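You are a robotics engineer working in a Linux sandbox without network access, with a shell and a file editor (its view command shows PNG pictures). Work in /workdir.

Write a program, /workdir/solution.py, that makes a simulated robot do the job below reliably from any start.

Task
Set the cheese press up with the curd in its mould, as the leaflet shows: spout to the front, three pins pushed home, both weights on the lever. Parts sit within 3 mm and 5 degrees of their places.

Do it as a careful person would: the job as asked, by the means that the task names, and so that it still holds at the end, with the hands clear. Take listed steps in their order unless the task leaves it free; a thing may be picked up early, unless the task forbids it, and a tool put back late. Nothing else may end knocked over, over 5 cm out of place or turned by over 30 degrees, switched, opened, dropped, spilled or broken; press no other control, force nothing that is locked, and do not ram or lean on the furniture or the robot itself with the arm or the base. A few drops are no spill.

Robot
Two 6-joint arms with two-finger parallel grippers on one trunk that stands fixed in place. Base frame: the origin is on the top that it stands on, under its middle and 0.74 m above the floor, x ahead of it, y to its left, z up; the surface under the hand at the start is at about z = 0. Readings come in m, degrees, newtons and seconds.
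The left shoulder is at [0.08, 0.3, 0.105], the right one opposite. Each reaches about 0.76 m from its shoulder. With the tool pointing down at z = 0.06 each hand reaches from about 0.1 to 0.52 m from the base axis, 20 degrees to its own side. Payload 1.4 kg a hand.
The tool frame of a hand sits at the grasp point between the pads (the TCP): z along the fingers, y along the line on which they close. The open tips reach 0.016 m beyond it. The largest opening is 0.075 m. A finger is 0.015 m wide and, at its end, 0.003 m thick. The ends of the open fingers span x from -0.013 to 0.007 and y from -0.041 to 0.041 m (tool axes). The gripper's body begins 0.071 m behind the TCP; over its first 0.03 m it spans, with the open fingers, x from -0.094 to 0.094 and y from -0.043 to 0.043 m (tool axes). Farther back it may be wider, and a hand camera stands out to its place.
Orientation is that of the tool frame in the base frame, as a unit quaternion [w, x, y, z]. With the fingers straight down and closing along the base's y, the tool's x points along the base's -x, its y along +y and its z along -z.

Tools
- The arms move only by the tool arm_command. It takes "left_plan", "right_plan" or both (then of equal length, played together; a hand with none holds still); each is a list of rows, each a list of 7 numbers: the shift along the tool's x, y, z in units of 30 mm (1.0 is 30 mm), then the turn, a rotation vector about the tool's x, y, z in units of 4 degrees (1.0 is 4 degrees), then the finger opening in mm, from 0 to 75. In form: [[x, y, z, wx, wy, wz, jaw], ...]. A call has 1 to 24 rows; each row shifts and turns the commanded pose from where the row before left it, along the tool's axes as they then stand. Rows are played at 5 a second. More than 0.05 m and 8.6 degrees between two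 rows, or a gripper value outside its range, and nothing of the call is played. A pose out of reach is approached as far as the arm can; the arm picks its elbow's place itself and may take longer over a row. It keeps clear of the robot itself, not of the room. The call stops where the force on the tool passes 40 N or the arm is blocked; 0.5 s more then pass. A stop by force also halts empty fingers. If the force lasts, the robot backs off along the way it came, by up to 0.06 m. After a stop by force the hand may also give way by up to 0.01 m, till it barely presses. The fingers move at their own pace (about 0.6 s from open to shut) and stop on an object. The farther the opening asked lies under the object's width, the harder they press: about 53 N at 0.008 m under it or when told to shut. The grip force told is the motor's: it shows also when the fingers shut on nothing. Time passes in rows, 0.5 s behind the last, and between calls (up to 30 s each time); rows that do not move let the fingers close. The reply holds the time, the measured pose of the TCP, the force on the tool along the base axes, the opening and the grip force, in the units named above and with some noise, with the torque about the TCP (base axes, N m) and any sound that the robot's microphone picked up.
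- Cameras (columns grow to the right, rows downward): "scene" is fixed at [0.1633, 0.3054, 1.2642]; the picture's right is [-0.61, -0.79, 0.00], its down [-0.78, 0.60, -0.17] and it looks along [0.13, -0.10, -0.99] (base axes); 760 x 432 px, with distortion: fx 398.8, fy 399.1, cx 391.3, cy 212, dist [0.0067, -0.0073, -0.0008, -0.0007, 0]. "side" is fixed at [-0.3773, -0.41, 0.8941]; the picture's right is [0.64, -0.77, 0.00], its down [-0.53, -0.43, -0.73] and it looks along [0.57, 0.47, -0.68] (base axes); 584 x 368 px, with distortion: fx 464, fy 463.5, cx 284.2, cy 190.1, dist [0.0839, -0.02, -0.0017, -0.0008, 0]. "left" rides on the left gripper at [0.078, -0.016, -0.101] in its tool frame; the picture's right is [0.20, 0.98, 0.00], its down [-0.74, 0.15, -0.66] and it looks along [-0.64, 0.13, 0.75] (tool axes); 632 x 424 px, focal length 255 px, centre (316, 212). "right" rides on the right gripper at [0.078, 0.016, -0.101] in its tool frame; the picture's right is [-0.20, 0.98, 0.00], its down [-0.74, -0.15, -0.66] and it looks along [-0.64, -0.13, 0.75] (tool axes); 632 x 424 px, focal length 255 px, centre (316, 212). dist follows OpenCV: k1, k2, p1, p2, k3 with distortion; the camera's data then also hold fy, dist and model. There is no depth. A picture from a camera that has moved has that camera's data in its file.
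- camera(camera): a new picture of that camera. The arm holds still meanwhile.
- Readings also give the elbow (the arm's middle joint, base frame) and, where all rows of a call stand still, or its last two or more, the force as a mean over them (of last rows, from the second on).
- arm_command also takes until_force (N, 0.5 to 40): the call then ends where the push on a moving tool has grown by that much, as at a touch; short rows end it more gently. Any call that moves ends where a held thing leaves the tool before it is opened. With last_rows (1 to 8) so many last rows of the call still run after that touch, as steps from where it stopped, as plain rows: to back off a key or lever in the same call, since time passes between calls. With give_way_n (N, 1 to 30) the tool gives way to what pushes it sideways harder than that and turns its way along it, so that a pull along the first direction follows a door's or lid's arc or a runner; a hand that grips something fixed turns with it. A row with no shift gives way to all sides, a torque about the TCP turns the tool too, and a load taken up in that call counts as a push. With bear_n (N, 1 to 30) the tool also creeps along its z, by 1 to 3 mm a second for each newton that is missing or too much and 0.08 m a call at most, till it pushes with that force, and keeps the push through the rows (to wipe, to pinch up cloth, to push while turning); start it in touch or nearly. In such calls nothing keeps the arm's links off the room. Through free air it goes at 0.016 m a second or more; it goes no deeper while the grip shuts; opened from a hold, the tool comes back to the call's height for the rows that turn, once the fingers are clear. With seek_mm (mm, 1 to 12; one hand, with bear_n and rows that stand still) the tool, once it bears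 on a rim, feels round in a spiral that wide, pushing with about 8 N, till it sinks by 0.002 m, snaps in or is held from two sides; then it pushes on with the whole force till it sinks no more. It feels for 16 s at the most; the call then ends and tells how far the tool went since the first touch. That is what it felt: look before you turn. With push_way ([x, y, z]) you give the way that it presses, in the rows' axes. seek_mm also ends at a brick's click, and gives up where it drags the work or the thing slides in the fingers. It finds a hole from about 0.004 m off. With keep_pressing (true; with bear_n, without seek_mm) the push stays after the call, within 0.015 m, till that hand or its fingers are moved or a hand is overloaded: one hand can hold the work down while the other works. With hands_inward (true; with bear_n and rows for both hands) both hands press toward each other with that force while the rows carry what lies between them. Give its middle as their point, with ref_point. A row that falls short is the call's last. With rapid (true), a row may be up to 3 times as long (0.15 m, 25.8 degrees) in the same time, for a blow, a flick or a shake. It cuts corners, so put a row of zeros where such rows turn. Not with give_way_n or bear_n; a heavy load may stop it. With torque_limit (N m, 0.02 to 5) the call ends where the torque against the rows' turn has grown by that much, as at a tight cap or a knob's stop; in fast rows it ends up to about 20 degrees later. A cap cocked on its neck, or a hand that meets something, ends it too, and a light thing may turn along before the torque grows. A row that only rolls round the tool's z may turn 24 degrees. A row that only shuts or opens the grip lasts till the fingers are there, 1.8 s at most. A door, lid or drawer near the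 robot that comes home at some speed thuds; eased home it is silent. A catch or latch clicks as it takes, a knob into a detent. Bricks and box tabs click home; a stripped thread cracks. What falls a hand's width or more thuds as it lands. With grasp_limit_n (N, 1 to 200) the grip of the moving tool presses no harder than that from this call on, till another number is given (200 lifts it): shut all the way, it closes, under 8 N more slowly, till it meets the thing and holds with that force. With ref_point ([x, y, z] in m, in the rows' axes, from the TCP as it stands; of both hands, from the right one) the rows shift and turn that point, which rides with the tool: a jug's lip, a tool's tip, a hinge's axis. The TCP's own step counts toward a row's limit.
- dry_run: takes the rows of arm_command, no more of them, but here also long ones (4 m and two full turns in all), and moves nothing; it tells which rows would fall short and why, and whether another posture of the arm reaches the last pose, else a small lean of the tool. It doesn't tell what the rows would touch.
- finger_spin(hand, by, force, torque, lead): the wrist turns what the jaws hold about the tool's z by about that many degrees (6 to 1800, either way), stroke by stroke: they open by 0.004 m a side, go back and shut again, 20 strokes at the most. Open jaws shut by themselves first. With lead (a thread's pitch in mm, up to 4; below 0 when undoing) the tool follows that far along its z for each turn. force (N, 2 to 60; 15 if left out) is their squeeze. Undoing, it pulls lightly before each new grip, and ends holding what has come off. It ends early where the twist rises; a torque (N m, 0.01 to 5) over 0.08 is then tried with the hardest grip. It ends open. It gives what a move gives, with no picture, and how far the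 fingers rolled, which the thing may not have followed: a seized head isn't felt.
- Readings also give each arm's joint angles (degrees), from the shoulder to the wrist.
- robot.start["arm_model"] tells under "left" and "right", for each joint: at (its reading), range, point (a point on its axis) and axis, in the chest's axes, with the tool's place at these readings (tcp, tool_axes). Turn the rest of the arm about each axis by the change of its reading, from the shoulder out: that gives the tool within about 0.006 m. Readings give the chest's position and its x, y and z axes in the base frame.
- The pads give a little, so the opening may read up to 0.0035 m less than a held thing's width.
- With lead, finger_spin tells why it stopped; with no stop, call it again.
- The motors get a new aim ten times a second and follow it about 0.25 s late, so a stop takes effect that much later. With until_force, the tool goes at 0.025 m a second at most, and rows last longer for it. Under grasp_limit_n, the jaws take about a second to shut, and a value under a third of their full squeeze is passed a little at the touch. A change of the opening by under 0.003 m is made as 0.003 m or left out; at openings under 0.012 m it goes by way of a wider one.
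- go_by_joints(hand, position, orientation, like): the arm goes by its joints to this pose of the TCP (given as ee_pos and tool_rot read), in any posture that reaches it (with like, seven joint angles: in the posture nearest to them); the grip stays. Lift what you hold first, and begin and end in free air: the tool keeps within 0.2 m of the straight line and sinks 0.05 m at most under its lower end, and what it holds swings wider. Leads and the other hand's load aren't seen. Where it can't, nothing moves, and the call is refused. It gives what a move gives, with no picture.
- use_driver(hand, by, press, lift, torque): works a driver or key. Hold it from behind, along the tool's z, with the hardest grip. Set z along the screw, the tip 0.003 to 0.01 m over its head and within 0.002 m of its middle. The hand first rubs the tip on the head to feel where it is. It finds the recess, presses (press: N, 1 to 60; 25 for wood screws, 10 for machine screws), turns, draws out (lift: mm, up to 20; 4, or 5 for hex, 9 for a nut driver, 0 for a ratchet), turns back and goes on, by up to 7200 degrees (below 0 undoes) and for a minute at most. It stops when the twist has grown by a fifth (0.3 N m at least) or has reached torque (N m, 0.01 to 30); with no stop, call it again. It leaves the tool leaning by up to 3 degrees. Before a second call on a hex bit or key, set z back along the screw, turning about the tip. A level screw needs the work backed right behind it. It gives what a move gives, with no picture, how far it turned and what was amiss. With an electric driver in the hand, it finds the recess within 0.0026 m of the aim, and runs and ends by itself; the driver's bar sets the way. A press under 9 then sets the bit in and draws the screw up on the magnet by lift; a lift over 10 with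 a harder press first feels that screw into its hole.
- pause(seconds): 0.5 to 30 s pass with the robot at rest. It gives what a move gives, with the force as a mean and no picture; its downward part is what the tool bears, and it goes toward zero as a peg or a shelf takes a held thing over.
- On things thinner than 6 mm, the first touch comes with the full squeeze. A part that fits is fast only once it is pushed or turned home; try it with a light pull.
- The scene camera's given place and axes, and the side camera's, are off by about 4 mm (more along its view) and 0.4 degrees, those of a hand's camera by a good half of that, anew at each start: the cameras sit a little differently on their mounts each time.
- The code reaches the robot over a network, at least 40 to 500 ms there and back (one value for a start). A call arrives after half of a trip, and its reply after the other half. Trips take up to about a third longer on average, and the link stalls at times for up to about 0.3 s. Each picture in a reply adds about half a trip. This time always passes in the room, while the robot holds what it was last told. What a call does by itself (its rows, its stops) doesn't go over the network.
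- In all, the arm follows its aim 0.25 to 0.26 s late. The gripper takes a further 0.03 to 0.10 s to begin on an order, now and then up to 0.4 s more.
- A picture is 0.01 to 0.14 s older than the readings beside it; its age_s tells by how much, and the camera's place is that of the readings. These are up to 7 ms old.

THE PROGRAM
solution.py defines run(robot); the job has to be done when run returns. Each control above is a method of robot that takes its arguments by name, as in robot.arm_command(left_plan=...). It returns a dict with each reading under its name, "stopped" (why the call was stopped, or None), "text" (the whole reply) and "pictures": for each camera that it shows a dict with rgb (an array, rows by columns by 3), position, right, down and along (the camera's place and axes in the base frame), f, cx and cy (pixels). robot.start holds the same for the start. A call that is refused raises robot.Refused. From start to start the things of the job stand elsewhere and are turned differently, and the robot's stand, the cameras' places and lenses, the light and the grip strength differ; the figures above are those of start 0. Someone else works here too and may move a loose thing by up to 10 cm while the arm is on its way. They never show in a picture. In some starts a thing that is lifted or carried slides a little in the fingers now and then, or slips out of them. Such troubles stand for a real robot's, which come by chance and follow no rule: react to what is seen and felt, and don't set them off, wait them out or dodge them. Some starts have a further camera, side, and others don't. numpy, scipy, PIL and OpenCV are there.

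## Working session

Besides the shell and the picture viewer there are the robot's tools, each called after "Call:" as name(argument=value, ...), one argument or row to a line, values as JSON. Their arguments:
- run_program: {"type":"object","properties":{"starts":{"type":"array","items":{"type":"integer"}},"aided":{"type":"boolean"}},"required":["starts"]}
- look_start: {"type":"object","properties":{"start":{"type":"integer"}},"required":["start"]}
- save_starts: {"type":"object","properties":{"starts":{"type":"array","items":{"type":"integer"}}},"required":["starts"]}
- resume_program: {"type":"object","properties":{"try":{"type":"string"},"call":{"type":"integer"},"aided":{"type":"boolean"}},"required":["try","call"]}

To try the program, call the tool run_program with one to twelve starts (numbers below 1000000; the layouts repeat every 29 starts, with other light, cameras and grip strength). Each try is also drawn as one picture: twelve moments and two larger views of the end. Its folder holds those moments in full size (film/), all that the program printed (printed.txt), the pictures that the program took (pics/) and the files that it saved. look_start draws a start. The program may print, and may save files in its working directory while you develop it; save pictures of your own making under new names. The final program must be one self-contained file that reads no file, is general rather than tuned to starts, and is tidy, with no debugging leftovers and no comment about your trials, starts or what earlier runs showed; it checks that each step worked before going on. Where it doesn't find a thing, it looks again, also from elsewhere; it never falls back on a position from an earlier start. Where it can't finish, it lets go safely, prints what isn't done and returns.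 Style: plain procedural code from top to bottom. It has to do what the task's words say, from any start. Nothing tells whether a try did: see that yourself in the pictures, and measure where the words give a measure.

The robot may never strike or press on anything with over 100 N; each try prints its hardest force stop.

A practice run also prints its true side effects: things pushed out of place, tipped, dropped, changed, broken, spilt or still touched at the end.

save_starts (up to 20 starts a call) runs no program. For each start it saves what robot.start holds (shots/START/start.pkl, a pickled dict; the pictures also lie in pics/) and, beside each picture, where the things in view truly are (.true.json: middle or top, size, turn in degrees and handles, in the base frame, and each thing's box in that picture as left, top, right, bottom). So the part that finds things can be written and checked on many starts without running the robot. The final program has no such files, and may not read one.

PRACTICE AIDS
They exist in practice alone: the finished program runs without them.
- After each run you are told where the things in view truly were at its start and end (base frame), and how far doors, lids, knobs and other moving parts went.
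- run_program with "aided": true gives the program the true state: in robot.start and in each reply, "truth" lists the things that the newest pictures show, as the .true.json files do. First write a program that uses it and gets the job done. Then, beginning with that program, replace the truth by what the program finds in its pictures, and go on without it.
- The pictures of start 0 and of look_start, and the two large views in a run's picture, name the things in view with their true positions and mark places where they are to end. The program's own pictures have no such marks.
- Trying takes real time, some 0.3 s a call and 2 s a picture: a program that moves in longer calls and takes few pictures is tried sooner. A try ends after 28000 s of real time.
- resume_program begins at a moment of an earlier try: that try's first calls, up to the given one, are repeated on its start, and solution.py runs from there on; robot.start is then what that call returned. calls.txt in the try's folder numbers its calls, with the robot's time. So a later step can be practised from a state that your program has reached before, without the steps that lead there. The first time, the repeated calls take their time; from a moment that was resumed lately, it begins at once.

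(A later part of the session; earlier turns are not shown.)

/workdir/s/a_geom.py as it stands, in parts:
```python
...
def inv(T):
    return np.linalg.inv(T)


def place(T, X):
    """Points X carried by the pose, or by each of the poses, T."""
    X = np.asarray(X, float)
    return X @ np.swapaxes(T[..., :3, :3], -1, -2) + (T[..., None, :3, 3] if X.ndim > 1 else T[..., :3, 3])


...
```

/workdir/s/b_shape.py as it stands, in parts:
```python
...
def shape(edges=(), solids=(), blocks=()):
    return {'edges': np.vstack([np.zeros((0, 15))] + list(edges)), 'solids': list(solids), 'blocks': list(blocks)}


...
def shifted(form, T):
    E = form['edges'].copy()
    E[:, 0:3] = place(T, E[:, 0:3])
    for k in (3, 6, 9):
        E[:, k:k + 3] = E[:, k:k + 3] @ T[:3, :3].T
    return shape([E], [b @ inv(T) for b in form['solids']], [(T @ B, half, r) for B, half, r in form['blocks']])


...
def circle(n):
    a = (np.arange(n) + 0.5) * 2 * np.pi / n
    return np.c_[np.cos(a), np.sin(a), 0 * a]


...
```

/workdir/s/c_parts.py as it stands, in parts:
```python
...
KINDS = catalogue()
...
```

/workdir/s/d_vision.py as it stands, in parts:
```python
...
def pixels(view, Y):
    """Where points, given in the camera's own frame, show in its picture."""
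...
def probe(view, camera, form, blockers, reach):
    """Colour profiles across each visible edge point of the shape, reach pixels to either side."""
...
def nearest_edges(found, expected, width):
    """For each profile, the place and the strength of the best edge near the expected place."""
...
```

```bash
cd /workdir; cat s/g_move.py s/i_grips.py
```

```text
# ---------------------------------------------------------------- moving

class Setback(Exception):
    """A step did not go as meant; the message says how."""


def read_pose(reply, hand):
    w, x, y, z = reply[hand + '_tool_rot']
    return pose(reply[hand + '_ee_pos'], Rotation.from_quat([x, y, z, w]).as_matrix())


def note(job, reply):
    for hand, arm in job['arms'].items():
        arm['q'] = solve_joints(hand, read_pose(reply, hand))
        arm['gap'] = reply[hand + '_finger_gap'] / MM
        arm['force'] = np.array(reply[hand + '_contact_force'])
    return reply


def new_arm(start, hand):
    given = inv(read_pose(start, hand)) @ make_view(start['pictures'][hand])['T']
    return {'hand': hand, 'given mount': given, 'mount': given, 'cal': CAL_MEAN.copy(), 'spread': np.diag(CAL_SIGMA ** 2), 'sights': [],
            'aim': solve_joints(hand, read_pose(start, hand)), 'jaw': 75.0, 'holds': None, 'grip': None}


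def play(job, arm, aims, **options):
    """Moves the motors' aim through these joint angles, one to a row."""
    hand = arm['hand']
    for i in range(0, len(aims), 24):
        T = link_frames(hand, np.vstack([arm['aim'], aims[i:i + 24]]))[6]
        steps = inv(T[:-1]) @ T[1:]
        rows = np.c_[steps[:, :3, 3] / 0.03, np.degrees(rotvec(steps)) / 4, np.full(len(steps), arm['jaw'])]
        reply = note(job, job['robot'].arm_command(**{hand + '_plan': rows.tolist()}, **options))
        arm['aim'] = arm['q'] if reply['stopped'] else aims[i:i + 24][-1]
        if reply['stopped']:
            break
    return reply


def paced(hand, path, step):
    """Rows along a path of joint angles, each moving the tool by about one step at most, gently at both ends."""
    q = np.vstack([np.linspace(a, b, 20, endpoint=False) for a, b in zip(path, path[1:])] + [path[-1]])
    T = link_frames(hand, q)[6]
    steps = inv(T[:-1]) @ T[1:]
    effort = np.maximum(np.linalg.norm(steps[:, :3, 3], axis=1), np.linalg.norm(rotvec(steps), axis=1) * 0.3)
    s = np.r_[0, np.cumsum(effort + 1e-9)]
    pace = np.r_[0.4, np.ones(int(s[-1] / step)), 0.5, 0.2]
    marks = np.cumsum(pace) / pace.sum() * s[-1]
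    return np.stack([np.interp(marks, s, q[:, j]) for j in range(6)], -1)


def travel(job, arm, goal):
    """Goes to these joint readings by a free way."""
    path = route(job, arm, goal)
    if path is None:
        raise Setback('no free way for the %s arm' % arm['hand'])
    arm['aim'] = arm['q']
    reply = play(job, arm, paced(arm['hand'], path, 0.03))
    if reply['stopped']:
        raise Setback('the %s arm was stopped: %s' % (arm['hand'], reply['stopped']))


def line_to(arm, T):
    now = tool(arm)
    q = joints_for(arm, np.array([nudged(now, offset(T, now) * s) for s in np.linspace(0, 1, 7)]))
    if joint_room(q).min() < -1.5:
        raise Setback('out of the %s arm\'s reach' % arm['hand'])
    return q


def glide(job, arm, T, step=0.015, **options):
    """Moves the tool straight to T."""
    q = line_to(arm, T)
    return play(job, arm, paced(arm['hand'], q + arm['aim'] - q[0], step), **options)


def set_jaw(job, arm, mm, **options):
    arm['jaw'] = float(np.clip(mm, 0, 75))
    return play(job, arm, np.array([arm['aim']] * 2), **options)


# ---------------------------------------------------------------- looking with the hand cameras

def placed(arm, view):
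    T = tool(arm)
    view.update(T=T @ mount(arm), fingers=[planes @ inv(T) for planes in finger_shape(arm['gap'])['solids']])
    return view


def hand_view(job, arm):
    view = make_view(job['robot'].camera(camera=arm['hand'])['pictures'][arm['hand']])
    arm['q'] = solve_joints(arm['hand'], view['T'] @ inv(arm['given mount']))
    return placed(arm, view)


def seat_camera(arm, view):
    """Corrects the camera's place on the gripper by where the fingers show."""
    view = dict(view, T=arm['given mount'], fingers=[])
    fit = align([view], finger_shape(arm['gap']), [], view['T'][:3, 3], loose(2.2, 0.22), (16, 7, 4, 3))
    if fit['share'] > 0.8:
        arm['mount'] = inv(fit['move']) @ arm['given mount']
    return fit['share'] > 0.8


def pose_of(job, thing):
    return next((tool(arm) @ arm['grip'] for arm in job['arms'].values() if arm['holds'] is thing), thing['T'])


def shape_of(job, thing):
    return shifted(KINDS[thing['kind']]['shape'], pose_of(job, thing))


def solids(job, without):
    return [planes for thing in job['things'] if thing is not without and thing['T'] is not None for planes in shape_of(job, thing)['solids']]


def sight(job, arm, view):
    """Calibrates the arm by how the press shows in its picture."""
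    about, press = tool(arm)[:3, 3], job['press']
    _, J = camera_slopes(arm, arm['q'], about)
    basis = np.linalg.cholesky(J @ arm['spread'] @ J.T + loose(0.8, 0.2) ** 2)
    doubt = 255 * (np.linalg.norm(basis[3:]) + np.linalg.norm(basis[:3]) / 0.2)
    reaches = (50, 20, 8, 4, 3) if doubt > 15 else (16, 7, 4, 3) if doubt > 5 else (7, 4, 3)
    fit = align([view], shape_of(job, press), solids(job, press), about, basis, reaches)
    log('sight', arm['hand'], fit['share'], fit['count'], doubt, offset(fit['move'] @ pose(about), pose(about)) * SHOW)
    if fit['share'] < 0.55 or fit['count'] < 40:
        return False
    arm['sights'].append((arm['q'], inv(fit['move']) @ view['T'], about, inv(basis).T @ (fit['info'] - np.eye(6)) @ inv(basis) / 3))
    recalibrate(arm)
    placed(arm, view)
    return True


def aimed(p, bearing, tilt):
    """The tool at p, its fingers tilted from straight down toward a bearing, the camera behind them."""
    return pose(p) @ rz(bearing) @ ry(-tilt) @ DOWN


def home_in(job, arm, T, within=0.5 * MM, tries=5):
    """Glides to T and corrects what the joints' friction leaves."""
    for _ in range(tries):
        reply = glide(job, arm, T)
        distance, angle = apart(tool(arm), T)
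        if reply['stopped'] or (distance < within and angle < within * 600):
            break
    return reply


def measure(job, thing, views, basis, reaches, about=None):
    """Fits a thing's pose to the views; gives the fit and that pose."""
    T = pose_of(job, thing)
    fit = align(views, shape_of(job, thing), solids(job, thing), T[:3, 3] if about is None else about, basis, reaches)
    return fit, fit['move'] @ T


# ---------------------------------------------------------------- choosing grips

def opening(width):
    return np.minimum(np.maximum(width + 14, 18), 75)


def hand_balls(arm, G, jaw):
    """The balls of the hand alone, with the tool at G."""
    q = np.array([0.0, 0, 90, 60, 90, 0])
    P, r = arm_balls(arm, q, jaw)
    keep = np.r_[:len(r) - LINKS, len(r) - 4:len(r)]
    return place(G @ inv(true_frames(arm, q)[6]), P[keep]), r[keep]


def own_grips(arm, sort):
    """Which of a sort's grips keep the hand off the thing itself."""
    K = KINDS[sort]
    fits = np.zeros(len(K['grips']), bool)
    for width in np.unique(K['widths']):
        same = K['widths'] == width
        d = distances(*hand_balls(arm, K['grips'][same], opening(width)), K['shape']['blocks'])
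        fits[same] = (d[:, FINGERS:].min(1) > 4 * MM) & ((d[:, :FINGERS].min(1) > 2 * MM) | (width < 5))
    return np.flatnonzero(fits)


def seat_of(job, step):
    """Where the step's part belongs, by the latest look at what it sits on."""
    return (job['parts'][step['onto']] if step['onto'] else job['press'])['T'] @ step['seat']


def along(job, step, mm):
    """The part's pose so far before its seat."""
    base = (job['parts'][step['onto']] if step['onto'] else job['press'])['T']
    lift = 2.5 * (step['kind'] == 'lever')
    return base @ pose((np.multiply.outer(mm, step['way']) + lift * UP) * MM) @ step['seat']


def hover(step):
    return step['entries'][0] + 7


def placing_ease(job, arm, thing, step, G, widths):
    """For each turn of the part at its seat and each grip, the ease of setting it there."""
    path = along(job, step, np.linspace(step['stop'], hover(step), 4))
    nest = [job['parts'][step['onto']]] if step['kind'] in ('curd', 'follower') else []
    T = path @ (KINDS[step['kind']]['turns'][:, None] @ G)[:, :, None]
    return ease(arm, T, opening(widths), obstacles(job, [thing] + nest))


def approach(thing, T, airborne=False):
    """Tool poses from the grip T back to where the fingers are clear of the thing: upward, or in the air backward."""
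    if airborne:
        return T[..., None, :, :] @ pose(np.outer((0, 0.025, 0.055), -UP))
    return pose(np.outer((0, 0.025, 0.055), UP)) @ T[..., None, :, :]


def grip_table(job, thing, step):
    """For each arm: the grips it can use, their ease at the seat, and their best turn and ease where the thing lies."""
    K, table = KINDS[step['kind']], {}
    for hand, arm in job['arms'].items():
        g = own_grips(arm, step['kind'])
        there = placing_ease(job, arm, thing, step, K['grips'][g], K['widths'][g]).max(0)
        G = K['turns'][:, None] @ K['grips'][g]
        here = ease(arm, approach(thing, thing['T'] @ G), opening(K['widths'][g]), obstacles(job, [thing]))
        table[hand] = {'G': G, 'width': K['widths'][g], 'cost': K['costs'][g], 'there': there, 'here': here.max(0), 'turn': here.argmax(0)}
    return table


def good_grips(options, most=24):
    """The grips that serve best at the seat, in each of the thing's turns."""
    worth = options['there'] - 0.5 * options['cost']
    best = [g for g in np.argsort(-worth)[:max(most // len(options['G']), 3) * 3:1] if options['there'][g] > 0.15]
    turns = len(options['G'])
    return options['G'][:, best].reshape(-1, 4, 4), np.tile(options['width'][best], turns), np.tile(worth[best], turns)


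def table_stop(job, arm, thing, G, width, table):
    """A free spot on the table where a thing held by G can be laid down and taken up again for its seat."""
    K, rng = KINDS[thing['kind']], np.random.default_rng(2)
    X = pose(rng.uniform((0.14, -0.55, 0), (0.52, 0.55, 0), (2500, 3))) @ rz(rng.uniform(0, 360, 2500)) @ K['rest']
    blocks = obstacles(job, [thing])
    X = X[distances(place(X, K['balls'][:, :3]), K['balls'][:, 3], blocks).min(1) > 22 * MM][:500]
    first = ease(arm, approach(thing, X @ G), opening(width), blocks)
    best = {'worth': -1}
    for i in np.argsort(0.3 * np.linalg.norm(X[:, :3, 3] - thing['T'][:3, 3], axis=1) - first)[:60]:
        for hand, options in table.items():
            G2, widths, worth = good_grips(options)
            if len(G2) and first[i] > best['worth']:
                second = np.minimum(ease(job['arms'][hand], approach(thing, X[i] @ G2), opening(widths), blocks), worth)
                best = max(best, {'worth': min(first[i], second.max()), 'T': X[i], 'taker': None}, key=lambda b: b['worth'])
        if best['worth'] > 0.7:
            break
    return best


def air_stop(job, arm, thing, G, width, table):
    """A pose in the air where the other hand can take a thing held by G for its seat."""
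    taker, rng = other(job, arm), np.random.default_rng(3)
    G2, widths, worth = good_grips(table[taker['hand']])
    X = pose(rng.uniform((0.2, -0.15, 0.12), (0.5, 0.15, 0.34), (1500, 3))) @ rz(rng.uniform(0, 360, 1500)) @ ry(rng.uniform(-50, 50, 1500))
    K, blocks = KINDS[thing['kind']], obstacles(job, [thing])
    X = X[distances(place(X, K['balls'][:, :3]), K['balls'][:, 3], blocks).min(1) >= 35 * MM]
    first = ease(arm, approach(thing, X @ G, True), opening(width), blocks)
    X, first = X[first > 0.5], first[first > 0.5]
    P, r = hand_balls(arm, G, opening(width))
    best = {'worth': -1}
    for g in np.argsort(-worth) if len(X) else ():
        P2, r2 = hand_balls(taker, G2[g], opening(widths[g]))
        between = (np.linalg.norm(P[:, None] - P2, axis=2) - r[:, None] - r2).min()
        bound = min(worth[g], (between - 30 * MM) / (30 * MM))
        if bound <= max(best['worth'], 0):
            continue
        second = np.minimum(ease(taker, approach(thing, X @ G2[g], True), opening(widths[g]), blocks), first)
        for i in np.argsort(-second)[:8]:
            if min(second[i], bound) > max(best['worth'], 0):
                (A, a), (B, b) = (arm_balls(who, joints_for(who, X[i] @ grip), 40) for who, grip in ((arm, G), (taker, G2[g])))
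                between = (np.linalg.norm(A[:, None] - B, axis=2) - a[:, None] - b).min()
                found = {'worth': min(second[i], bound, (between - 30 * MM) / (30 * MM)), 'T': X[i], 'taker': taker, 'G': G2[g], 'width': widths[g]}
                best = max(best, found, key=lambda b: b['worth'])
    return best


def best_stop(job, arm, thing, G, width, table):
    """Where a thing that is held by G should change its grip."""
    stop = table_stop(job, arm, thing, G, width, table)
    if stop['worth'] < 0.35 and thing['kind'] in ('beam', 'lever'):
        stop = max(stop, air_stop(job, arm, thing, G, width, table), key=lambda s: s['worth'])
    return stop


def choose_grip(job, thing, step):
    """The arm and grip to take a thing with: for its seat if that is easy enough, else for a stop on the way."""
    table, choices = grip_table(job, thing, step), []
    for hand, o in table.items():
        for g in np.flatnonzero(o['here'] > 0):
            choices.append({'arm': job['arms'][hand], 'G': o['G'][o['turn'][g], g], 'width': o['width'][g], 'lift': o['here'][g] - 0.5 * o['cost'][g],
                            'direct': min(o['here'][g], o['there'][g]), 'worth': min(o['here'][g], o['there'][g]) * 0.8 + 0.1 * (o['here'][g] + o['there'][g]) - 0.5 * o['cost'][g]})
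    if not choices:
        raise Setback('no grip on the ' + thing['kind'])
    direct = max(choices, key=lambda c: c['worth'] + 9 * (c['direct'] > 0.3) + 9 * (c['direct'] > 0))
    if direct['direct'] > 0.3:
        return direct
    best, order = dict(direct, worth=direct['direct'] + 0.15 * (direct['direct'] > 0)), sorted(choices, key=lambda c: -c['lift'])
    for choice in order[:2] + order[2:120:9]:
        if choice['lift'] > best['worth']:
            stop = best_stop(job, choice['arm'], thing, choice['G'], choice['width'], table)
            best = max(best, dict(choice, worth=min(stop['worth'], choice['lift']), stop=stop), key=lambda c: c['worth'])
        if best['worth'] > 0.55:
            break
    return best if best['worth'] > 0 else order[0]
```

```bash
cd /workdir; cat s/j_hands.py; for f in dbg.py x0.py x1.py dev.py mk.sh fit.py g6.py p3.py mont.py; do echo "#### $f"; cat $f; done
```

```text
# ---------------------------------------------------------------- taking, passing on and letting go

PARK = np.array([-110.0, -10, 100, 60, 90, 0])


def park(job, arm):
    if np.abs(arm['q'] - PARK).max() > 5:
        travel(job, arm, PARK)


def in_tool_axes(arm, basis):
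    return np.kron(np.eye(2), tool(arm)[:3, :3]) @ basis


def look_in_hand(job, arm, view, wide=False):
    """Measures how the held thing sits in the fingers."""
    thing, T = arm['holds'], tool(arm)
    if arm['gap'] < arm['width'] - 5 or arm['gap'] < 0.4:
        raise Setback('the %s has slipped out of the fingers' % thing['kind'])
    fit, P = measure(job, thing, [view], in_tool_axes(arm, loose((1.5, 0.7, 1.5), (1, 2, 1))), (7, 4, 3), T[:3, 3])
    if wide or fit['share'] < 0.75:
        fit, P = max((fit, P), measure(job, thing, [view], in_tool_axes(arm, loose((5, 1, 5), (2.5, 7, 2.5))), (30, 12, 5, 3), T[:3, 3]), key=lambda m: m[0]['count'])
    log('in hand', fit['share'], fit['count'], arm['gap'], offset(inv(T) @ P @ inv(arm['grip']), np.eye(4)) * SHOW)
    snap(job, view, [(thing, P)])
    if fit['share'] < 0.4:
        raise Setback('the %s is not in the fingers as it was taken' % thing['kind'])
    arm['grip'] = inv(T) @ P


def withdraw(job, arm):
    """Draws the open fingers straight off what they held, by the easiest way."""
    T = tool(arm)
    ways = unit([UP, -T[:3, 2], UP - T[:3, 2], -T[:3, 2] * (1, 1, 0) + 0.4 * UP])
    paths = pose(ways[:, None] * np.array([0.004, 0.012, 0.025, 0.04])[:, None]) @ T
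    q = joints_for(arm, paths)
    room = clearance(arm, np.nan_to_num(q), arm['gap'], obstacles(job) + arm_blocks(other(job, arm)))
    able = np.minimum.accumulate(joint_room(q) > 0, 1)
    worth = np.where(able, np.minimum(room, 15 * MM) + 20 * MM + 3 * np.minimum(room - 5 * MM, 0), 0).sum(1)
    best = np.argmax(worth)
    if able[best, 0]:
        glide(job, arm, paths[best, able[best].sum() - 1])


def let_go(job, arm):
    thing = arm['holds']
    thing['T'] = pose_of(job, thing)
    set_jaw(job, arm, opening(arm['width']))
    arm['holds'] = None
    if other(job, arm)['holds'] is not thing:
        thing['state'] = 'loose'
    withdraw(job, arm)


def take(job, arm, thing, G, width, view, airborne=False):
    """From the start of its approach, closes the hand on a thing."""
    basis = loose(2, 1.5) if airborne else loose((2, 2, 1.5), (0.3, 0.3, 1.5))
    path = approach(thing, thing['T'] @ G, airborne)
    glide(job, arm, path[2])
    near = nudged(path[0], offset(path[1], path[0]) * 0.2)
    if glide(job, arm, near, until_force=9)['stopped']:
        glide(job, arm, path[2])
        raise Setback('the fingers met something on the way to the ' + thing['kind'])
    fit, T = measure(job, thing, [view, hand_view(job, arm)], basis, (7, 4, 3))
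    log('near', fit['share'], fit['count'], offset(T, thing['T']) * SHOW)
    if fit['share'] < 0.5:
        glide(job, arm, path[2])
        raise Setback('the %s is no longer where it was seen' % thing['kind'])
    thing['T'] = T
    home_in(job, arm, T @ G, 0.8 * MM, 3)
    grip = inv(tool(arm)) @ T
    set_jaw(job, arm, 0, grasp_limit_n=KINDS[thing['kind']]['squeeze'])
    log('shut', arm['gap'], offset(tool(arm), T @ G) * SHOW)
    if not width - 4.5 < arm['gap'] < width + 3.5 or arm['gap'] < 0.4:
        set_jaw(job, arm, opening(width))
        withdraw(job, arm)
        raise Setback('the fingers did not close on the %s as meant' % thing['kind'])
    centred = inv(G)
    centred[[0, 2], 3] += place(grip @ G, np.zeros(3))[[0, 2]]
    arm.update(holds=thing, grip=centred, width=width)
    thing['state'] = 'held'


def fetch(job, thing, step):
    """Picks a loose thing up; gives the arm that holds it."""
    for _ in range(4):
        choice = choose_grip(job, thing, step)
        arm, G, planned = choice['arm'], choice['G'], thing['T']
        log('grip', thing['kind'], arm['hand'], choice['worth'], 'stop' in choice, np.degrees(np.arccos(-G[2, 2])), G[:3, 3] * 1e3)
        park(job, other(job, arm))
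        arm['jaw'] = opening(choice['width'])
        travel(job, arm, joints_for(arm, approach(thing, planned @ G)[2]))
        view = hand_view(job, arm)
        relocate(job, thing, view)
        distance, angle = apart(thing['T'], planned)
        if distance < 12 * MM and angle < 7:
            break
    else:
        raise Setback('the %s keeps moving' % thing['kind'])
    take(job, arm, thing, G, choice['width'], view)
    glide(job, arm, at(0, 0, 45) @ tool(arm))
    look_in_hand(job, arm, hand_view(job, arm), True)
    return arm


def lay_down(job, arm, T):
    """Sets the held thing down on the table at T."""
    travel(job, arm, joints_for(arm, at(0, 0, 35) @ T @ inv(arm['grip'])))
    look_in_hand(job, arm, hand_view(job, arm))
    home_in(job, arm, at(0, 0, 5) @ T @ inv(arm['grip']), 1 * MM, 2)
    glide(job, arm, at(0, 0, -1) @ T @ inv(arm['grip']), 0.002, until_force=5)
    thing = arm['holds']
    let_go(job, arm)
    thing['T'] = T


def hand_over(job, arm, stop):
    """The other hand takes the held thing in the air; gives that arm."""
    thing, taker = arm['holds'], stop['taker']
    park(job, taker)
    travel(job, arm, joints_for(arm, stop['T'] @ inv(arm['grip'])))
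    look_in_hand(job, arm, hand_view(job, arm))
    thing['T'] = pose_of(job, thing)
    taker['jaw'] = opening(stop['width']) + 8
    travel(job, taker, joints_for(taker, approach(thing, thing['T'] @ stop['G'], True)[2]))
    view = hand_view(job, taker)
    fit, thing['T'] = measure(job, thing, [view], loose(4, 1.5), (16, 7, 4, 3))
    if fit['share'] < 0.5:
        raise Setback('the %s hand does not see the %s that it is to take over' % (taker['hand'], thing['kind']))
    arm['grip'] = inv(tool(arm)) @ thing['T']
    take(job, taker, thing, stop['G'], stop['width'], view, True)
    let_go(job, arm)
    park(job, arm)
    look_in_hand(job, taker, hand_view(job, taker), True)
    return taker


def seat_turn(job, arm, step):
    """The ease with which the arm can set the part it holds, and the part's best turn for that."""
    there = placing_ease(job, arm, arm['holds'], step, inv(arm['grip'])[None], arm['width'])[:, 0]
    return there.max(), KINDS[step['kind']]['turns'][np.argmax(there)]


def bring(job, thing, step):
    """Gets a thing into a hand that can set it in its seat; gives that arm."""
    arm = next((arm for arm in job['arms'].values() if arm['holds'] is thing), None)
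    for _ in range(4):
        arm = arm or fetch(job, thing, step)
        there = seat_turn(job, arm, step)[0]
        if there > 0.2:
            return arm
        stop = best_stop(job, arm, thing, inv(arm['grip']), arm['width'], grip_table(job, thing, step))
        log('stop', there, stop['worth'], stop.get('taker') is not None)
        if there > 0 and there + 0.15 > stop['worth']:
            return arm
        if stop['worth'] <= 0:
            break
        arm = hand_over(job, arm, stop) if stop['taker'] else lay_down(job, arm, stop['T'])
    raise Setback('no arm can bring the %s to its seat' % thing['kind'])


# ---------------------------------------------------------------- setting a part in its seat

def look_at_seat(job, arm, step):
    """One picture measures the arm against the press, the part in the hand, and the part that it goes onto."""
    view = hand_view(job, arm)
    sight(job, arm, view)
    look_in_hand(job, arm, view)
    if step['onto']:
        base = job['parts'][step['onto']]
        if base['kind'] == 'lever':
            fit, T = measure(job, base, [view], loose((0.3, 0.3, 0.3), (1.5, 0.7, 0.7)), (7, 4, 3), place(base['T'], MM * np.array([0, PIVOT_Y, PIVOT_Z])))
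        else:
            fit, T = measure(job, base, [view], loose((1.5, 1.5, 0.3), (0.2, 0.2, 1)), (7, 4, 3))
        log('onto', fit['share'], fit['count'], offset(T, base['T']) * SHOW)
        snap(job, view, [(base, T)])
        if fit['share'] > 0.5:
            base['T'] = T


def set_part(job, arm, step):
    thing, turn = arm['holds'], seat_turn(job, arm, step)[1]
    way = (job['parts'][step['onto']] if step['onto'] else job['press'])['T'][:3, :3] @ step['way']

    def goal(mm):
        return along(job, step, mm) @ turn @ inv(arm['grip'])

    def depth():
        return (pose_of(job, thing)[:3, 3] - along(job, step, 0)[:3, 3]) @ way / MM

    first = step['entries'][0]
    travel(job, arm, joints_for(arm, goal(hover(step))))
    look_at_seat(job, arm, step)
    home_in(job, arm, goal(first + 4), 0.8 * MM, 2)
    look_at_seat(job, arm, step)
    home_in(job, arm, goal(first + 1.5), 0.35 * MM)
    log('entry', offset(tool(arm), goal(first + 1.5)) * SHOW)
    free = arm['aim'] - joints_for(arm, goal(first + 1.5))
    marks = [first + 1.5]
    for mark in [m for entry in step['entries'] for m in (entry + 1.5, entry - 4)][1:] + [step['stop'] - 1]:
        if step['stop'] - 1 <= mark < marks[-1]:
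            marks += list(np.linspace(marks[-1], mark, int((marks[-1] - mark) / 13) + 2)[1:])
    for mark in marks[1:]:
        reply = play(job, arm, paced(arm['hand'], np.array([arm['aim'], joints_for(arm, goal(mark)) + free]), 0.004))
        log('feed', mark, depth(), offset(tool(arm), goal(depth())) * SHOW, arm['force'], reply['stopped'])
        if depth() > max(mark, step['stop']) + 2.2:
            rows = [[0.0] * 6 + [arm['jaw']]] * 3
            reply = note(job, job['robot'].arm_command(**{arm['hand'] + '_plan': rows}, bear_n=8, seek_mm=4, push_way=(-way @ tool(arm)[:3, :3]).tolist()))
            log('seek', depth(), offset(tool(arm), goal(depth())) * SHOW, reply['stopped'], reply['text'][:300])
            arm['aim'] = arm['q']
            snap(job, hand_view(job, arm), [(thing, pose_of(job, thing))])
            if depth() > max(mark, step['stop']) + 2.2:
                glide(job, arm, goal(hover(step)))
                raise Setback('the %s does not go in' % step['name'])
            free = arm['aim'] - joints_for(arm, goal(depth()))
    if step['push']:
        for mark in (-3, -6, -9):
            reply = play(job, arm, paced(arm['hand'], np.array([arm['aim'], joints_for(arm, goal(mark)) + free]), 0.004))
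            log('push', mark, depth(), offset(tool(arm), goal(depth())) * SHOW, arm['force'], reply['stopped'])
        play(job, arm, paced(arm['hand'], np.array([arm['aim'], joints_for(arm, goal(depth() - 0.5)) + free]), 0.004))
    if step['kind'] == 'lever':
        glide(job, arm, at(0, 0, -3.5) @ tool(arm), 0.003)
    let_go(job, arm)
    thing.update(T=seat_of(job, step) @ turn, state='set')
    job['parts'][step['name']] = thing
    view = hand_view(job, arm)
    sight(job, arm, view)
    fit, T = measure(job, thing, [view], loose(2, 2), (12, 5, 3))
    log('seated', step['name'], fit['share'], fit['count'], offset(T, thing['T']) * SHOW)
    snap(job, view, [(thing, T)])
    if fit['share'] > 0.5 and thing['kind'] in ('tray', 'lever'):
        thing['T'] = T


#### dbg.py
import pickle
np.set_printoptions(precision=2,suppress=True,linewidth=200)
SHOW=np.array([1e3,1e3,1e3,57.3,57.3,57.3])
def log(*a): print(*[('%.2f'%x if isinstance(x,float) else x) for x in a])
SNAPS=[]
def snap(job,view,items):
    SNAPS.append(1); d={k:v for k,v in view.items() if k!='lab'}
    d['rgb']=(cv2.cvtColor(view['lab'],cv2.COLOR_Lab2RGB)*255).astype(np.uint8) if 'rgb' not in view else view['rgb']
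    pickle.dump((d,[(t['kind'],T) for t,T in items],[(t['kind'],pose_of(job,t)) for t in job['things'] if t['T'] is not None and not any(t is u for u,_ in items)]),open('snap%03d.pkl'%len(SNAPS),'wb')); print('   snap',len(SNAPS))
_make_view=make_view
def make_view(p): return dict(_make_view(p),rgb=p['rgb'])
#### x0.py
def true_things(tr):
    out=[]
    for t in tr:
        n=t['name']; k=n if n in KINDS else n.split()[-1]
        if k not in KINDS: continue
        c=np.array(t['centre']);c[2]=t['foot_top_z'][0]; a=t['yaw']
        T=pose(t['centre'])@rz(a+90) if k=='pin' else pose(c)@rz(a+90)@at(13,0,0) if k=='tray' else pose(c)@rz(a+90)
        out.append({'kind':k,'T':T,'state':'loose'})
    return out
def setup(robot,hands=('left','right')):
    st=robot.start
    job={'robot':robot,'arms':{h:new_arm(st,h) for h in SIDE}}; note(job,st)
    job['things']=true_things(st['truth']); job['parts']={}
    yp=[t for t in st['truth'] if t['name']=='plunger stand'][0]['centre'][1]-0.0144
    job['press']={'kind':'press','T':pose((0.358,yp,0)),'state':'fixed'}; job['things'].append(job['press'])
    job['fixtures']=block(-70,30,-50,50,0,900,50)['blocks']+block(790,900,-2000,2000,0,2000)['blocks']
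    for t in st['truth']:
        if 'leaflet' in t['name']: job['fixtures']+=shifted(block(-210,210,-97,97,0,265),pose(t['centre'][:2]+[0])@rz(t['yaw']))['blocks']
    for h,s in SIDE.items():
        arm=job['arms'][h]
        v=placed(arm,make_view(st['pictures'][h])); seat_camera(arm,v); sight(job,arm,placed(arm,v))
        travel(job,arm,PARK)
    for h in hands:
        arm=job['arms'][h]; s=SIDE[h]
        for x,y,z,yaw,tilt in [(0.25,0.15,0.24,-30,30),(0.24,0.02,0.22,-10,25),(0.24,0.05,0.18,-50,15),(0.26,0.16,0.27,-30,38),(0.22,0.25,0.18,-40,15)]:
            q=joints_for(arm,aimed((x,yp+s*y,z),s*yaw,tilt))
            if joint_room(q[None])[0]<0: continue
            travel(job,arm,q); v=hand_view(job,arm)
            if arm['mount'] is arm['given mount']: seat_camera(arm,v); placed(arm,v)
            sight(job,arm,v)
        log(arm['cal']); travel(job,arm,PARK)
    return job
#### x1.py
def relocate(job,thing,view):
    fit,T=measure(job,thing,[view],loose((6,6,1.5),(.3,.3,4)),(20,8,4,3)); log('found',fit['share'],fit['count'],offset(T,thing['T'])*SHOW); snap(job,view,[(thing,T)])
    if fit['share']<0.4: raise Setback('not found')
    thing['T']=T
def run(robot):
    job=setup(robot)
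    for step in LEAFLET:
        log('=====',step['name']); cs=[]
        for th in job['things']:
            if th['kind']==step['kind'] and th['state']=='loose':
                try: cs.append((choose_grip(job,th,step)['worth'],th))
                except Setback: pass
        th=max(cs,key=lambda c:c[0])[1]
        try: set_part(job,bring(job,th,step),step)
        except Setback as e: log('SETBACK',e); return
    for a in job['arms'].values(): park(job,a)
#### dev.py
import glob,pickle,json,time,sys,os
for f in sorted(glob.glob('/workdir/s/*.py')): exec(compile(open(f).read(),f,'exec'))
np.set_printoptions(precision=3,suppress=True,linewidth=170)
def load_truth(s):
    d={}
    for c in('scene','side','left','right'):
        p=f'/workdir/shots/{s}/pics/000_{c}.true.json'
        if os.path.exists(p):
            tr=json.load(open(p)); tr=tr if isinstance(tr,list) else tr['things']
            for t in tr: d[(t['name'],tuple(t['centre']))]=t
    return list(d.values())
def true_things(tr):
    out=[]
    for t in tr:
        n=t['name']; k=n if n in KINDS else n.split()[-1]
        if k not in KINDS: continue
        c=np.array(t['centre']);c[2]=t['foot_top_z'][0]; a=t['yaw']
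        T=pose(t['centre'])@rz(a+90) if k=='pin' else pose(c)@rz(a+90)@at(13,0,0) if k=='tray' else pose(c)@rz(a+90)
        out.append({'kind':k,'T':T,'state':'loose'})
    return out
YP={s:y for y,ss in {.2206:(10,12,20,22,23),.1706:(7,27),.1206:(0,5,6,9,13,15,18,26),.0706:(4,17,19),.0206:(3,8,16,25),-.0794:(11,14,21,28),-.1794:(1,24),-.2794:(2,)}.items() for s in ss}
def draw(view,forms,rgb,s=2,im=None,col=(0,255,0),blockers=()):
    if im is None: im=cv2.resize((255*(rgb[...,::-1]/255.)**0.7).astype(np.uint8),None,fx=s,fy=s,interpolation=cv2.INTER_CUBIC)
    for f in forms:
        pr=probe(view,view['T'],f,list(blockers)+view['fingers'],2)
        if pr is None: continue
        for p in pr['uv']: cv2.circle(im,tuple(((p+0.5)*s*16-8).astype(int)),int(16*max(1,s/3)),col,-1,cv2.LINE_AA,4)
    return im
def rpose(r,h):
    w,x,y,z=r[h+'_tool_rot']; return pose(r[h+'_ee_pos'],Rotation.from_quat([x,y,z,w]).as_matrix())
def start_of(s): return pickle.load(open(f'/workdir/shots/{s}/start.pkl','rb'))
exec(open('/workdir/dbg.py').read())
#### mk.sh
#!/bin/sh
cd /workdir; cat s/*.py dbg.py "$@" > solution.py; python3 -c "import ast;ast.parse(open('solution.py').read())"
#### fit.py
# dev tool: joint refinement of shape parameters. obs = list of dict(views,T,basis,blockers,arg)
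from scipy.spatial import cKDTree
def refine_params(build,P,sig,obs,iters=4,reach0=(10,5,3),minshare=0.4,verbose=True):
    names=list(sig); P=dict(P); P0=dict(P)
    for it in range(iters):
        H=np.diag([1/sig[n]**2 for n in names]); g=np.array([(P0[n]-P[n])/sig[n]**2 for n in names]); cache={}; sh=[];res=[]
        for o in obs:
            form=lambda PP,a: cache.setdefault((tuple(PP.values()),a),None) or cache.__setitem__((tuple(PP.values()),a),build(PP,a)) or cache[(tuple(PP.values()),a)]
            about=o.get('about',o['T'][:3,3]); args=o.get('args',[None]*len(o['views']))
            if len(set(args))==1:
                f=align(o['views'],shifted(form(P,args[0]),o['T']),o.get('blockers',[]),about,o['basis'],reach0)
            else: f=align(o['views'][:1],shifted(form(P,args[0]),o['T']),[],about,o['basis'],reach0)
            sh.append(f['share']); T=f['move']@o['T']; o['fit']=T; o['share']=f['share']
            if f['share']<minshare: continue
            z=np.linalg.lstsq(o['basis'],np.r_[place(f['move'],about)-about,rotvec(f['move'])],rcond=None)[0]
            Jp,Jz,R,W=[],[],[],[]
            for v,a in zip(o['views'],args):
                S=shifted(form(P,a),T); pr=probe(v,v['T'],S,o.get('blockers',[])+v['fingers'],5)
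                if not pr: continue
                where,power=nearest_edges(pr,np.zeros(len(pr['X'])),2.0)
                E0=S['edges']; X0=contour(E0,v['T'][:3,3])[0]; idx=cKDTree(X0).query(pr['X'])[1]
                cols=[]
                for n in names:
                    E1=shifted(form(dict(P,**{n:P[n]+0.01}),a),T)['edges']; X1=contour(E1,v['T'][:3,3])[0]
                    d,j=cKDTree(X1).query(X0[idx]); cols.append(np.sum((X1[j]-X0[idx])*pr['slope'],1)/0.01*(d<1e-4))
                Jp.append(np.array(cols).T); Jz.append(np.c_[pr['slope'],np.cross(pr['X']-about,pr['slope'])]@o['basis']); R.append(where); W.append(power/(1+(where/(2.5 if it<2 else 1.0))**2)**2*2)
            Jp,Jz,R,W=np.vstack(Jp),np.vstack(Jz),np.concatenate(R),np.concatenate(W); res.append(np.sqrt(np.sum(W*R*R)/W.sum()))
            A=(Jz.T*W)@Jz+np.eye(Jz.shape[1]); B=(Jp.T*W)@Jz; bz=Jz.T@(W*R)-z
            H+=(Jp.T*W)@Jp-B@np.linalg.solve(A,B.T); g+=Jp.T@(W*R)-B@np.linalg.solve(A,bz)
        d=np.linalg.solve(H,g)
        for n,x in zip(names,d): P[n]+=x
        if verbose: print(it,'share',np.round(np.median(sh),2),'used',len(res),'/',len(obs),'rms',np.round(np.mean(res),2))
    print({n:f'{P[n]:.2f}+-{s:.2f}' for n,s in zip(names,np.sqrt(np.diag(inv(H))))})
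    return P
#### g6.py
exec(open('dev.py').read()); exec(open('fit.py').read())
def build(p,gap):
    tip=[(p['xt'],0,p['zf']),(p['xt'],p['t0'],p['zf']),(p['xb'],0,p['zb']),(p['xb'],p['t0'],p['zb'])]
    knee=[(7,0,p['zk']),(7,p['t1'],p['zk']),(p['x1'],0,p['zk']),(p['x1'],3,p['zk'])]
    root=[(7,2.4,-46),(7,p['t2'],-46),(p['x2'],2.4,-46),(p['x2'],12,-46)]
    foot=[(7,3,-68),(7,23.5,-68),(-90,3,-68),(-90,18,-68)]
    parts=[shape(solids=[solid(slab(-94,6,-45,45,-66)+slab(-94,6,-45,45,-200))])]
    for s in(1,-1):
        for k,c in enumerate((tip+knee,knee+root,root+foot)):
            part=hull((np.array(c)+(0,gap/2,0))*(1,s,1),BLACK); upright=np.abs(part['edges'][:,5])>0.5
            parts.append(dict(part,edges=part['edges'][(k<2)&(upright|(part['edges'][:,2]>0.01))]))
    return join(*parts)
obs=[]
for s in range(29):
    st=start_of(s)
    for h in SIDE:
        v=make_view(st['pictures'][h]); v['T']=inv(rpose(st,h))@v['T']
        obs.append(dict(views=[v],T=np.eye(4),about=v['T'][:3,3],basis=loose(2.2,0.22),args=[round(st[h+'_finger_gap']*1e3)],h=h))
out,own=pickle.load(open('runs/006_start8/log.pkl','rb')); vs=[]
for rgb,g,M0,M in own:
    v=make_view(dict(st['pictures']['left'],rgb=rgb)); v['T']=M0; vs.append(v)
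obs.append(dict(views=vs,T=np.eye(4),about=M0[:3,3],basis=loose(2.2,0.22),args=[75,50,25,0],h='left'))
P=dict(xt=7,zf=13,t0=1.6,xb=-3,zb=15,zk=-12,t1=6.4,x1=-20,t2=21,x2=-47)
P=refine_params(build,P,{n:3 for n in P},obs,6,(16,7,4,3),0.3)
d=np.array([np.r_[(place(o['fit'],o['about'])-o['about'])*1e3*(1,SIDE[o['h']],1),o['share']] for o in obs]); g=d[:,3]>0.6
print(d[g].mean(0),d[g].std(0),np.sort(d[:,3])[:12],d[-1])
#### p3.py
exec(open('dev.py').read())
def sim_job(s,rng=None):
    tr=load_truth(s); job={'things':true_things(tr),'parts':{}}
    job['press']={'kind':'press','T':pose((0.358,YP[s],0)),'state':'fixed'}; job['things'].append(job['press'])
    job['fixtures']=block(-70,30,-50,50,0,900,50)['blocks']+block(790,900,-2000,2000,0,2000)['blocks']
    for t in tr:
        if 'leaflet' in t['name']: job['fixtures']+=shifted(block(-210,210,-97,97,0,265),pose(t['centre'][:2]+[0])@rz(t['yaw']))['blocks']
    job['arms']={h:{'hand':h,'cal':CAL_MEAN+(0 if rng is None else rng.normal(size=21)*CAL_SIGMA*0.8)} for h in SIDE}
    return job
if __name__=='__main__':
  for s in map(int,sys.argv[1:]):
    job=sim_job(s); out=f'{s} yp{YP[s]:.2f}:'; t0=time.time()
    for step in LEAFLET:
        cs=[]
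        for th in job['things']:
            if th['kind']==step['kind'] and th['state']=='loose':
                try: cs.append((choose_grip(job,th,step),th))
                except Setback as e: pass
        if not cs: out+=f' {step["name"]} NONE'; th=[t for t in job['things'] if t['kind']==step['kind'] and t['state']=='loose'][0]
        else:
            c,th=max(cs,key=lambda c:c[0]['worth'])
            out+=f' {step["kind"][:4]} {c["arm"]["hand"][0]}{c["worth"]:.1f}'+('' if 'stop' not in c else '*AIR' if c['stop'].get('taker') else '*TAB')
        th['T']=seat_of(job,step); th['state']='set'; job['parts'][step['name']]=th
    print(out,round(time.time()-t0),flush=True)
#### mont.py
import sys,cv2,numpy as np
out=sys.argv[1]; cols=int(sys.argv[2]); s=float(sys.argv[3])
ims=[]
for p in sys.argv[4:]:
    im=cv2.imread(p)
    if 'left' in p or 'right' in p: im=im[::-1,::-1].copy()
    im=cv2.resize(im,(int(632*s),int(424*s)),interpolation=cv2.INTER_CUBIC if s>1 else cv2.INTER_AREA)
    cv2.putText(im,p.split('/')[-1][:-4],(5,20),0,0.6,(0,255,255),2); ims.append(im)
while len(ims)%cols: ims.append(np.zeros_like(ims[0]))
cv2.imwrite(out,np.vstack([np.hstack(ims[i:i+cols]) for i in range(0,len(ims),cols)]))
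```

```bash
cd /workdir; ls runs runs/009_start8 runs/009_start8/pics; cat runs/009_start8/printed.txt | tail -50; cat > vs.py <<'EOF'
# view snaps: python3 vs.py out run scale cols n1 n2 ...  (crops round the fitted thing)
exec(open('dev.py').read())
def load_snap(run,n):
    d,items,others=pickle.load(open(glob.glob(f'/workdir/runs/{run}*/snap{n:03d}.pkl')[0],'rb'))
    d['lab']=cv2.cvtColor(cv2.GaussianBlur(d['rgb'].astype(np.float32)/255,(0,0),0.6),cv2.COLOR_RGB2Lab); return d,items,others
def tile(v,items,others,size=420,pad=25,flip=True,bare=False):
    forms=[shifted(KINDS[k]['shape'],T) for k,T in items]; bl=[p for k,T in others for p in shifted(KINDS[k]['shape'],T)['solids']]
    Y=place(inv(v['T']),np.vstack([f['edges'][:,:3] for f in forms])); uv=pixels(v,Y[Y[:,2]>0.02]); H,W=v['rgb'].shape[:2]
    uv=np.clip(uv,0,(W,H)); c=(uv.max(0)+uv.min(0))/2; r=max(min((uv.max(0)-uv.min(0)).max()/2+pad,H/2),20); c=np.clip(c,r,np.array([W,H])-r); s=size/(2*r)
    M=np.array([[s,0,(r-c[0])*s],[0,s,(r-c[1])*s]]); im=cv2.warpAffine((255*(v['rgb'][...,::-1]/255.)**0.7).astype(np.uint8),M,(size,size),flags=cv2.INTER_CUBIC)
    for f in forms if not bare else ():
        pr=probe(v,v['T'],f,bl+v['fingers'],3)
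        if pr is None: continue
        w,p=nearest_edges(pr,np.zeros(len(pr['X'])),1.0); good=(abs(w)<1)&(p>0.15)
        for q,g in zip(pr['uv'],good): cv2.circle(im,tuple(((q*s+M[:,2])*16).astype(int)),20,(0,255,0) if g else (0,0,255),-1,cv2.LINE_AA,4)
    return im[::-1,::-1].copy() if flip and not v['dist'].any() else im
def sheet(out,ims,cols):
    while len(ims)%cols: ims.append(np.zeros_like(ims[0]))
    cv2.imwrite(out,np.vstack([np.hstack(ims[i:i+cols]) for i in range(0,len(ims),cols)]))
if __name__=='__main__':
    out,run,size,cols=sys.argv[1],sys.argv[2],int(sys.argv[3]),int(sys.argv[4]); ims=[]
    for n in sys.argv[5:]:
        im=tile(*load_snap(run,int(n.strip('b'))),size,bare='b' in n); cv2.putText(im,n,(4,18),0,0.6,(0,255,255),2); ims.append(im)
    sheet(out,ims,cols)
EOF
export OMP_NUM_THREADS=1; python3 vs.py v/a.png 009 420 3 1 2 3 4 5 6
```

```text
runs:
003_start2
004_start0
005_start16
005_start3
005_start8
006_start8
007_start8
008_start0
009_start8

runs/009_start8:
calls.txt
film
film.png
pics
printed.txt
snap001.pkl
snap002.pkl
snap003.pkl
snap004.pkl
snap005.pkl
snap006.pkl
solution.py

runs/009_start8/pics:
000_left.json
000_left.png
000_right.json
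000_right.png
000_scene.json
000_scene.png
000_side.json
000_side.png
008_left.json
008_left.png
010_left.json
010_left.png
013_left.json
013_left.png
015_left.json
015_left.png
017_left.json
017_left.png
024_right.json
024_right.png
026_right.json
026_right.png
029_right.json
029_right.png
031_right.json
031_right.png
033_right.json
033_right.png
040_left.json
040_left.png
044_left.json
044_left.png
050_left.json
050_left.png
054_left.json
054_left.png
057_left.json
057_left.png
069_left.json
069_left.png
076_right.json
076_right.png
080_right.json
080_right.png
sight left 0.81 55 55.83 [-2.36  0.01 -1.29  0.65 -3.48  1.05]
sight right 0.92 49 55.68 [ 0.43 -1.21  0.33  0.91 -3.57 -1.65]
sight left 0.97 475 15.61 [ 0.73 -5.79  4.78 -0.02 -0.83  0.35]
sight left 0.98 396 5.91 [ 0.4   0.81  0.44 -0.08 -0.04  0.19]
sight left 0.94 453 4.28 [-0.17  0.49  0.22 -0.05  0.03  0.11]
sight left 0.96 382 4.29 [ 0.49  0.51  0.17  0.02 -0.02  0.02]
sight left 0.90 284 4.28 [ 0.42 -0.99 -0.42 -0.13 -0.04  0.02]
[ 0.35  0.11  0.08  3.48 -0.9  -0.78 17.06  4.45 -3.46  0.07 -0.72  0.04  0.09  0.27  0.32  0.   -0.02  0.    0.11  0.06  0.01]
sight right 0.92 455 21.17 [-7.81  8.47  4.98  2.91 -1.08 -0.22]
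sight right 0.93 380 5.94 [-0.13  0.19  0.49  0.06  0.09 -0.06]
sight right 0.95 451 4.36 [ 0.18 -1.6   0.2  -0.07  0.17 -0.28]
sight right 0.95 395 4.37 [ 1.08 -0.16  0.35 -0.02 -0.04  0.02]
sight right 0.90 270 4.33 [0.32 0.46 0.41 0.26 0.07 0.01]
[ 0.16  0.23  0.25  4.75  0.76 -1.83 22.37  1.96 -6.7  -0.48 -1.19  0.03  0.08  0.3   0.24 -0.37  0.11  0.08  0.    0.03 -0.03]
===== tray
grip tray left 0.69 False 31.33 [-51.5  -23.38  22.05]
found 0.75 206 [-0.43  0.63  0.89  0.01 -0.24 -1.19]
   snap 1
near 0.67 367 [ 0.09  0.06 -0.09 -0.03  0.01  0.08]
shut 1.90 [ 0.47  0.52 -0.16  0.22  0.1   0.26]
in hand 0.67 176 1.90 [ 0.78 -1.01 -1.39 -6.96  2.09  7.7 ]
   snap 2
sight left 0.48 92 4.98 [-1.16  1.1   0.15 -0.08  0.03  0.04]
in hand 0.64 167 1.90 [ 0.49 -0.69  0.09  0.16  0.43  0.45]
   snap 3
sight left 0.49 91 5.02 [-1.51  0.59  0.33 -0.06 -0.02  0.01]
in hand 0.63 165 1.90 [ 0.28 -0.42 -0.78  0.12  0.22 -0.15]
   snap 4
entry [-0.07  0.7  -1.32  0.04  0.1   0.09]
feed 5.00 5.18 [-0.51  0.86 -0.06 -0.1  -0.12  0.16] [0.  0.4 1.3] None
feed -1.00 1.51 [-1.    1.11  0.03 -0.2  -0.07  0.14] [-2.3  0.6  6.6] None
sight left 0.56 113 4.89 [-1.23  1.02  0.13 -0.08  0.08 -0.08]
seated tray 0.62 168 [ 0.64  0.42  0.36  0.1  -0.29 -3.08]
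   snap 5
===== mould
grip mould right 1.00 False 25.00 [-3.29 -3.29 61.97]
found 0.58 110 [-0.88 -0.87  0.25 -0.08  0.01  0.  ]
   snap 6
near 0.40 153 [ 0.   -0.06 -0.05 -0.06  0.    0.  ]
SETBACK the mould is no longer where it was seen
```

View /workdir/v/a.png

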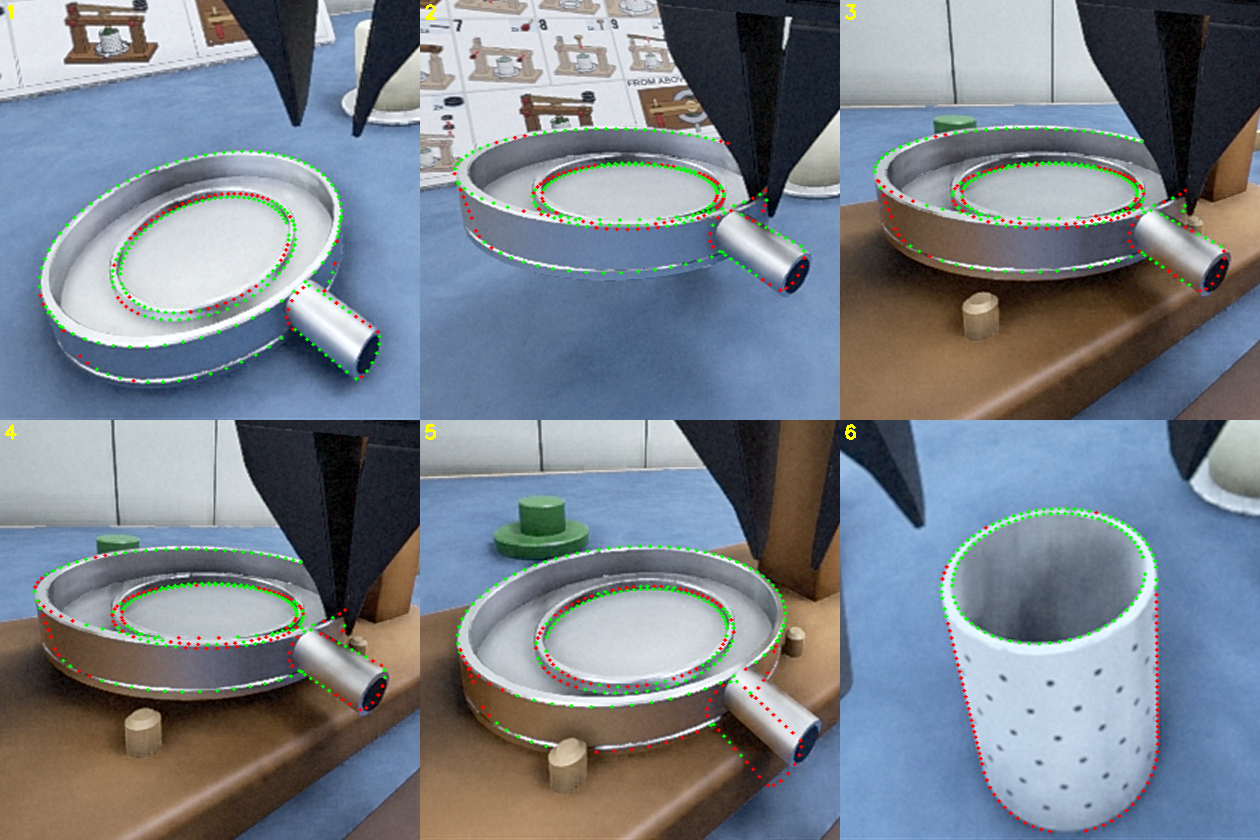

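Call:
save_starts(
  starts=[29,30,31,32,33,34,35,36,37,38,39,40,41,42,43,44,45,46,47,48],
)

```text
shots/29: start.pkl, pics/000_scene.true.json, pics/000_right.true.json, pics/000_left.true.json, pics/000_side.true.json
shots/30: start.pkl, pics/000_scene.true.json, pics/000_right.true.json, pics/000_left.true.json, pics/000_side.true.json
shots/31: start.pkl, pics/000_scene.true.json, pics/000_right.true.json, pics/000_left.true.json, pics/000_side.true.json
shots/32: start.pkl, pics/000_scene.true.json, pics/000_right.true.json, pics/000_left.true.json, pics/000_side.true.json
shots/33: start.pkl, pics/000_scene.true.json, pics/000_right.true.json, pics/000_left.true.json, pics/000_side.true.json
shots/34: start.pkl, pics/000_scene.true.json, pics/000_right.true.json, pics/000_left.true.json, pics/000_side.true.json
shots/35: start.pkl, pics/000_scene.true.json, pics/000_right.true.json, pics/000_left.true.json, pics/000_side.true.json
shots/36: start.pkl, pics/000_scene.true.json, pics/000_right.true.json, pics/000_left.true.json, pics/000_side.true.json
shots/37: start.pkl, pics/000_scene.true.json, pics/000_right.true.json, pics/000_left.true.json, pics/000_side.true.json
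shots/38: start.pkl, pics/000_scene.true.json, pics/000_right.true.json, pics/000_left.true.json, pics/000_side.true.json
shots/39: start.pkl, pics/000_scene.true.json, pics/000_right.true.json, pics/000_left.true.json, pics/000_side.true.json
shots/40: start.pkl, pics/000_scene.true.json, pics/000_right.true.json, pics/000_left.true.json, pics/000_side.true.json
shots/41: start.pkl, pics/000_scene.true.json, pics/000_right.true.json, pics/000_left.true.json, pics/000_side.true.json
shots/42: start.pkl, pics/000_scene.true.json, pics/000_right.true.json, pics/000_left.true.json, pics/000_side.true.json
shots/43: start.pkl, pics/000_scene.true.json, pics/000_right.true.json, pics/000_left.true.json, pics/000_side.true.json
shots/44: start.pkl, pics/000_scene.true.json, pics/000_right.true.json, pics/000_left.true.json, pics/000_side.true.json
shots/45: start.pkl, pics/000_scene.true.json, pics/000_right.true.json, pics/000_left.true.json, pics/000_side.true.json
shots/46: start.pkl, pics/000_scene.true.json, pics/000_right.true.json, pics/000_left.true.json, pics/000_side.true.json
shots/47: start.pkl, pics/000_scene.true.json, pics/000_right.true.json, pics/000_left.true.json, pics/000_side.true.json
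shots/48: start.pkl, pics/000_scene.true.json, pics/000_right.true.json, pics/000_left.true.json, pics/000_side.true.json
```

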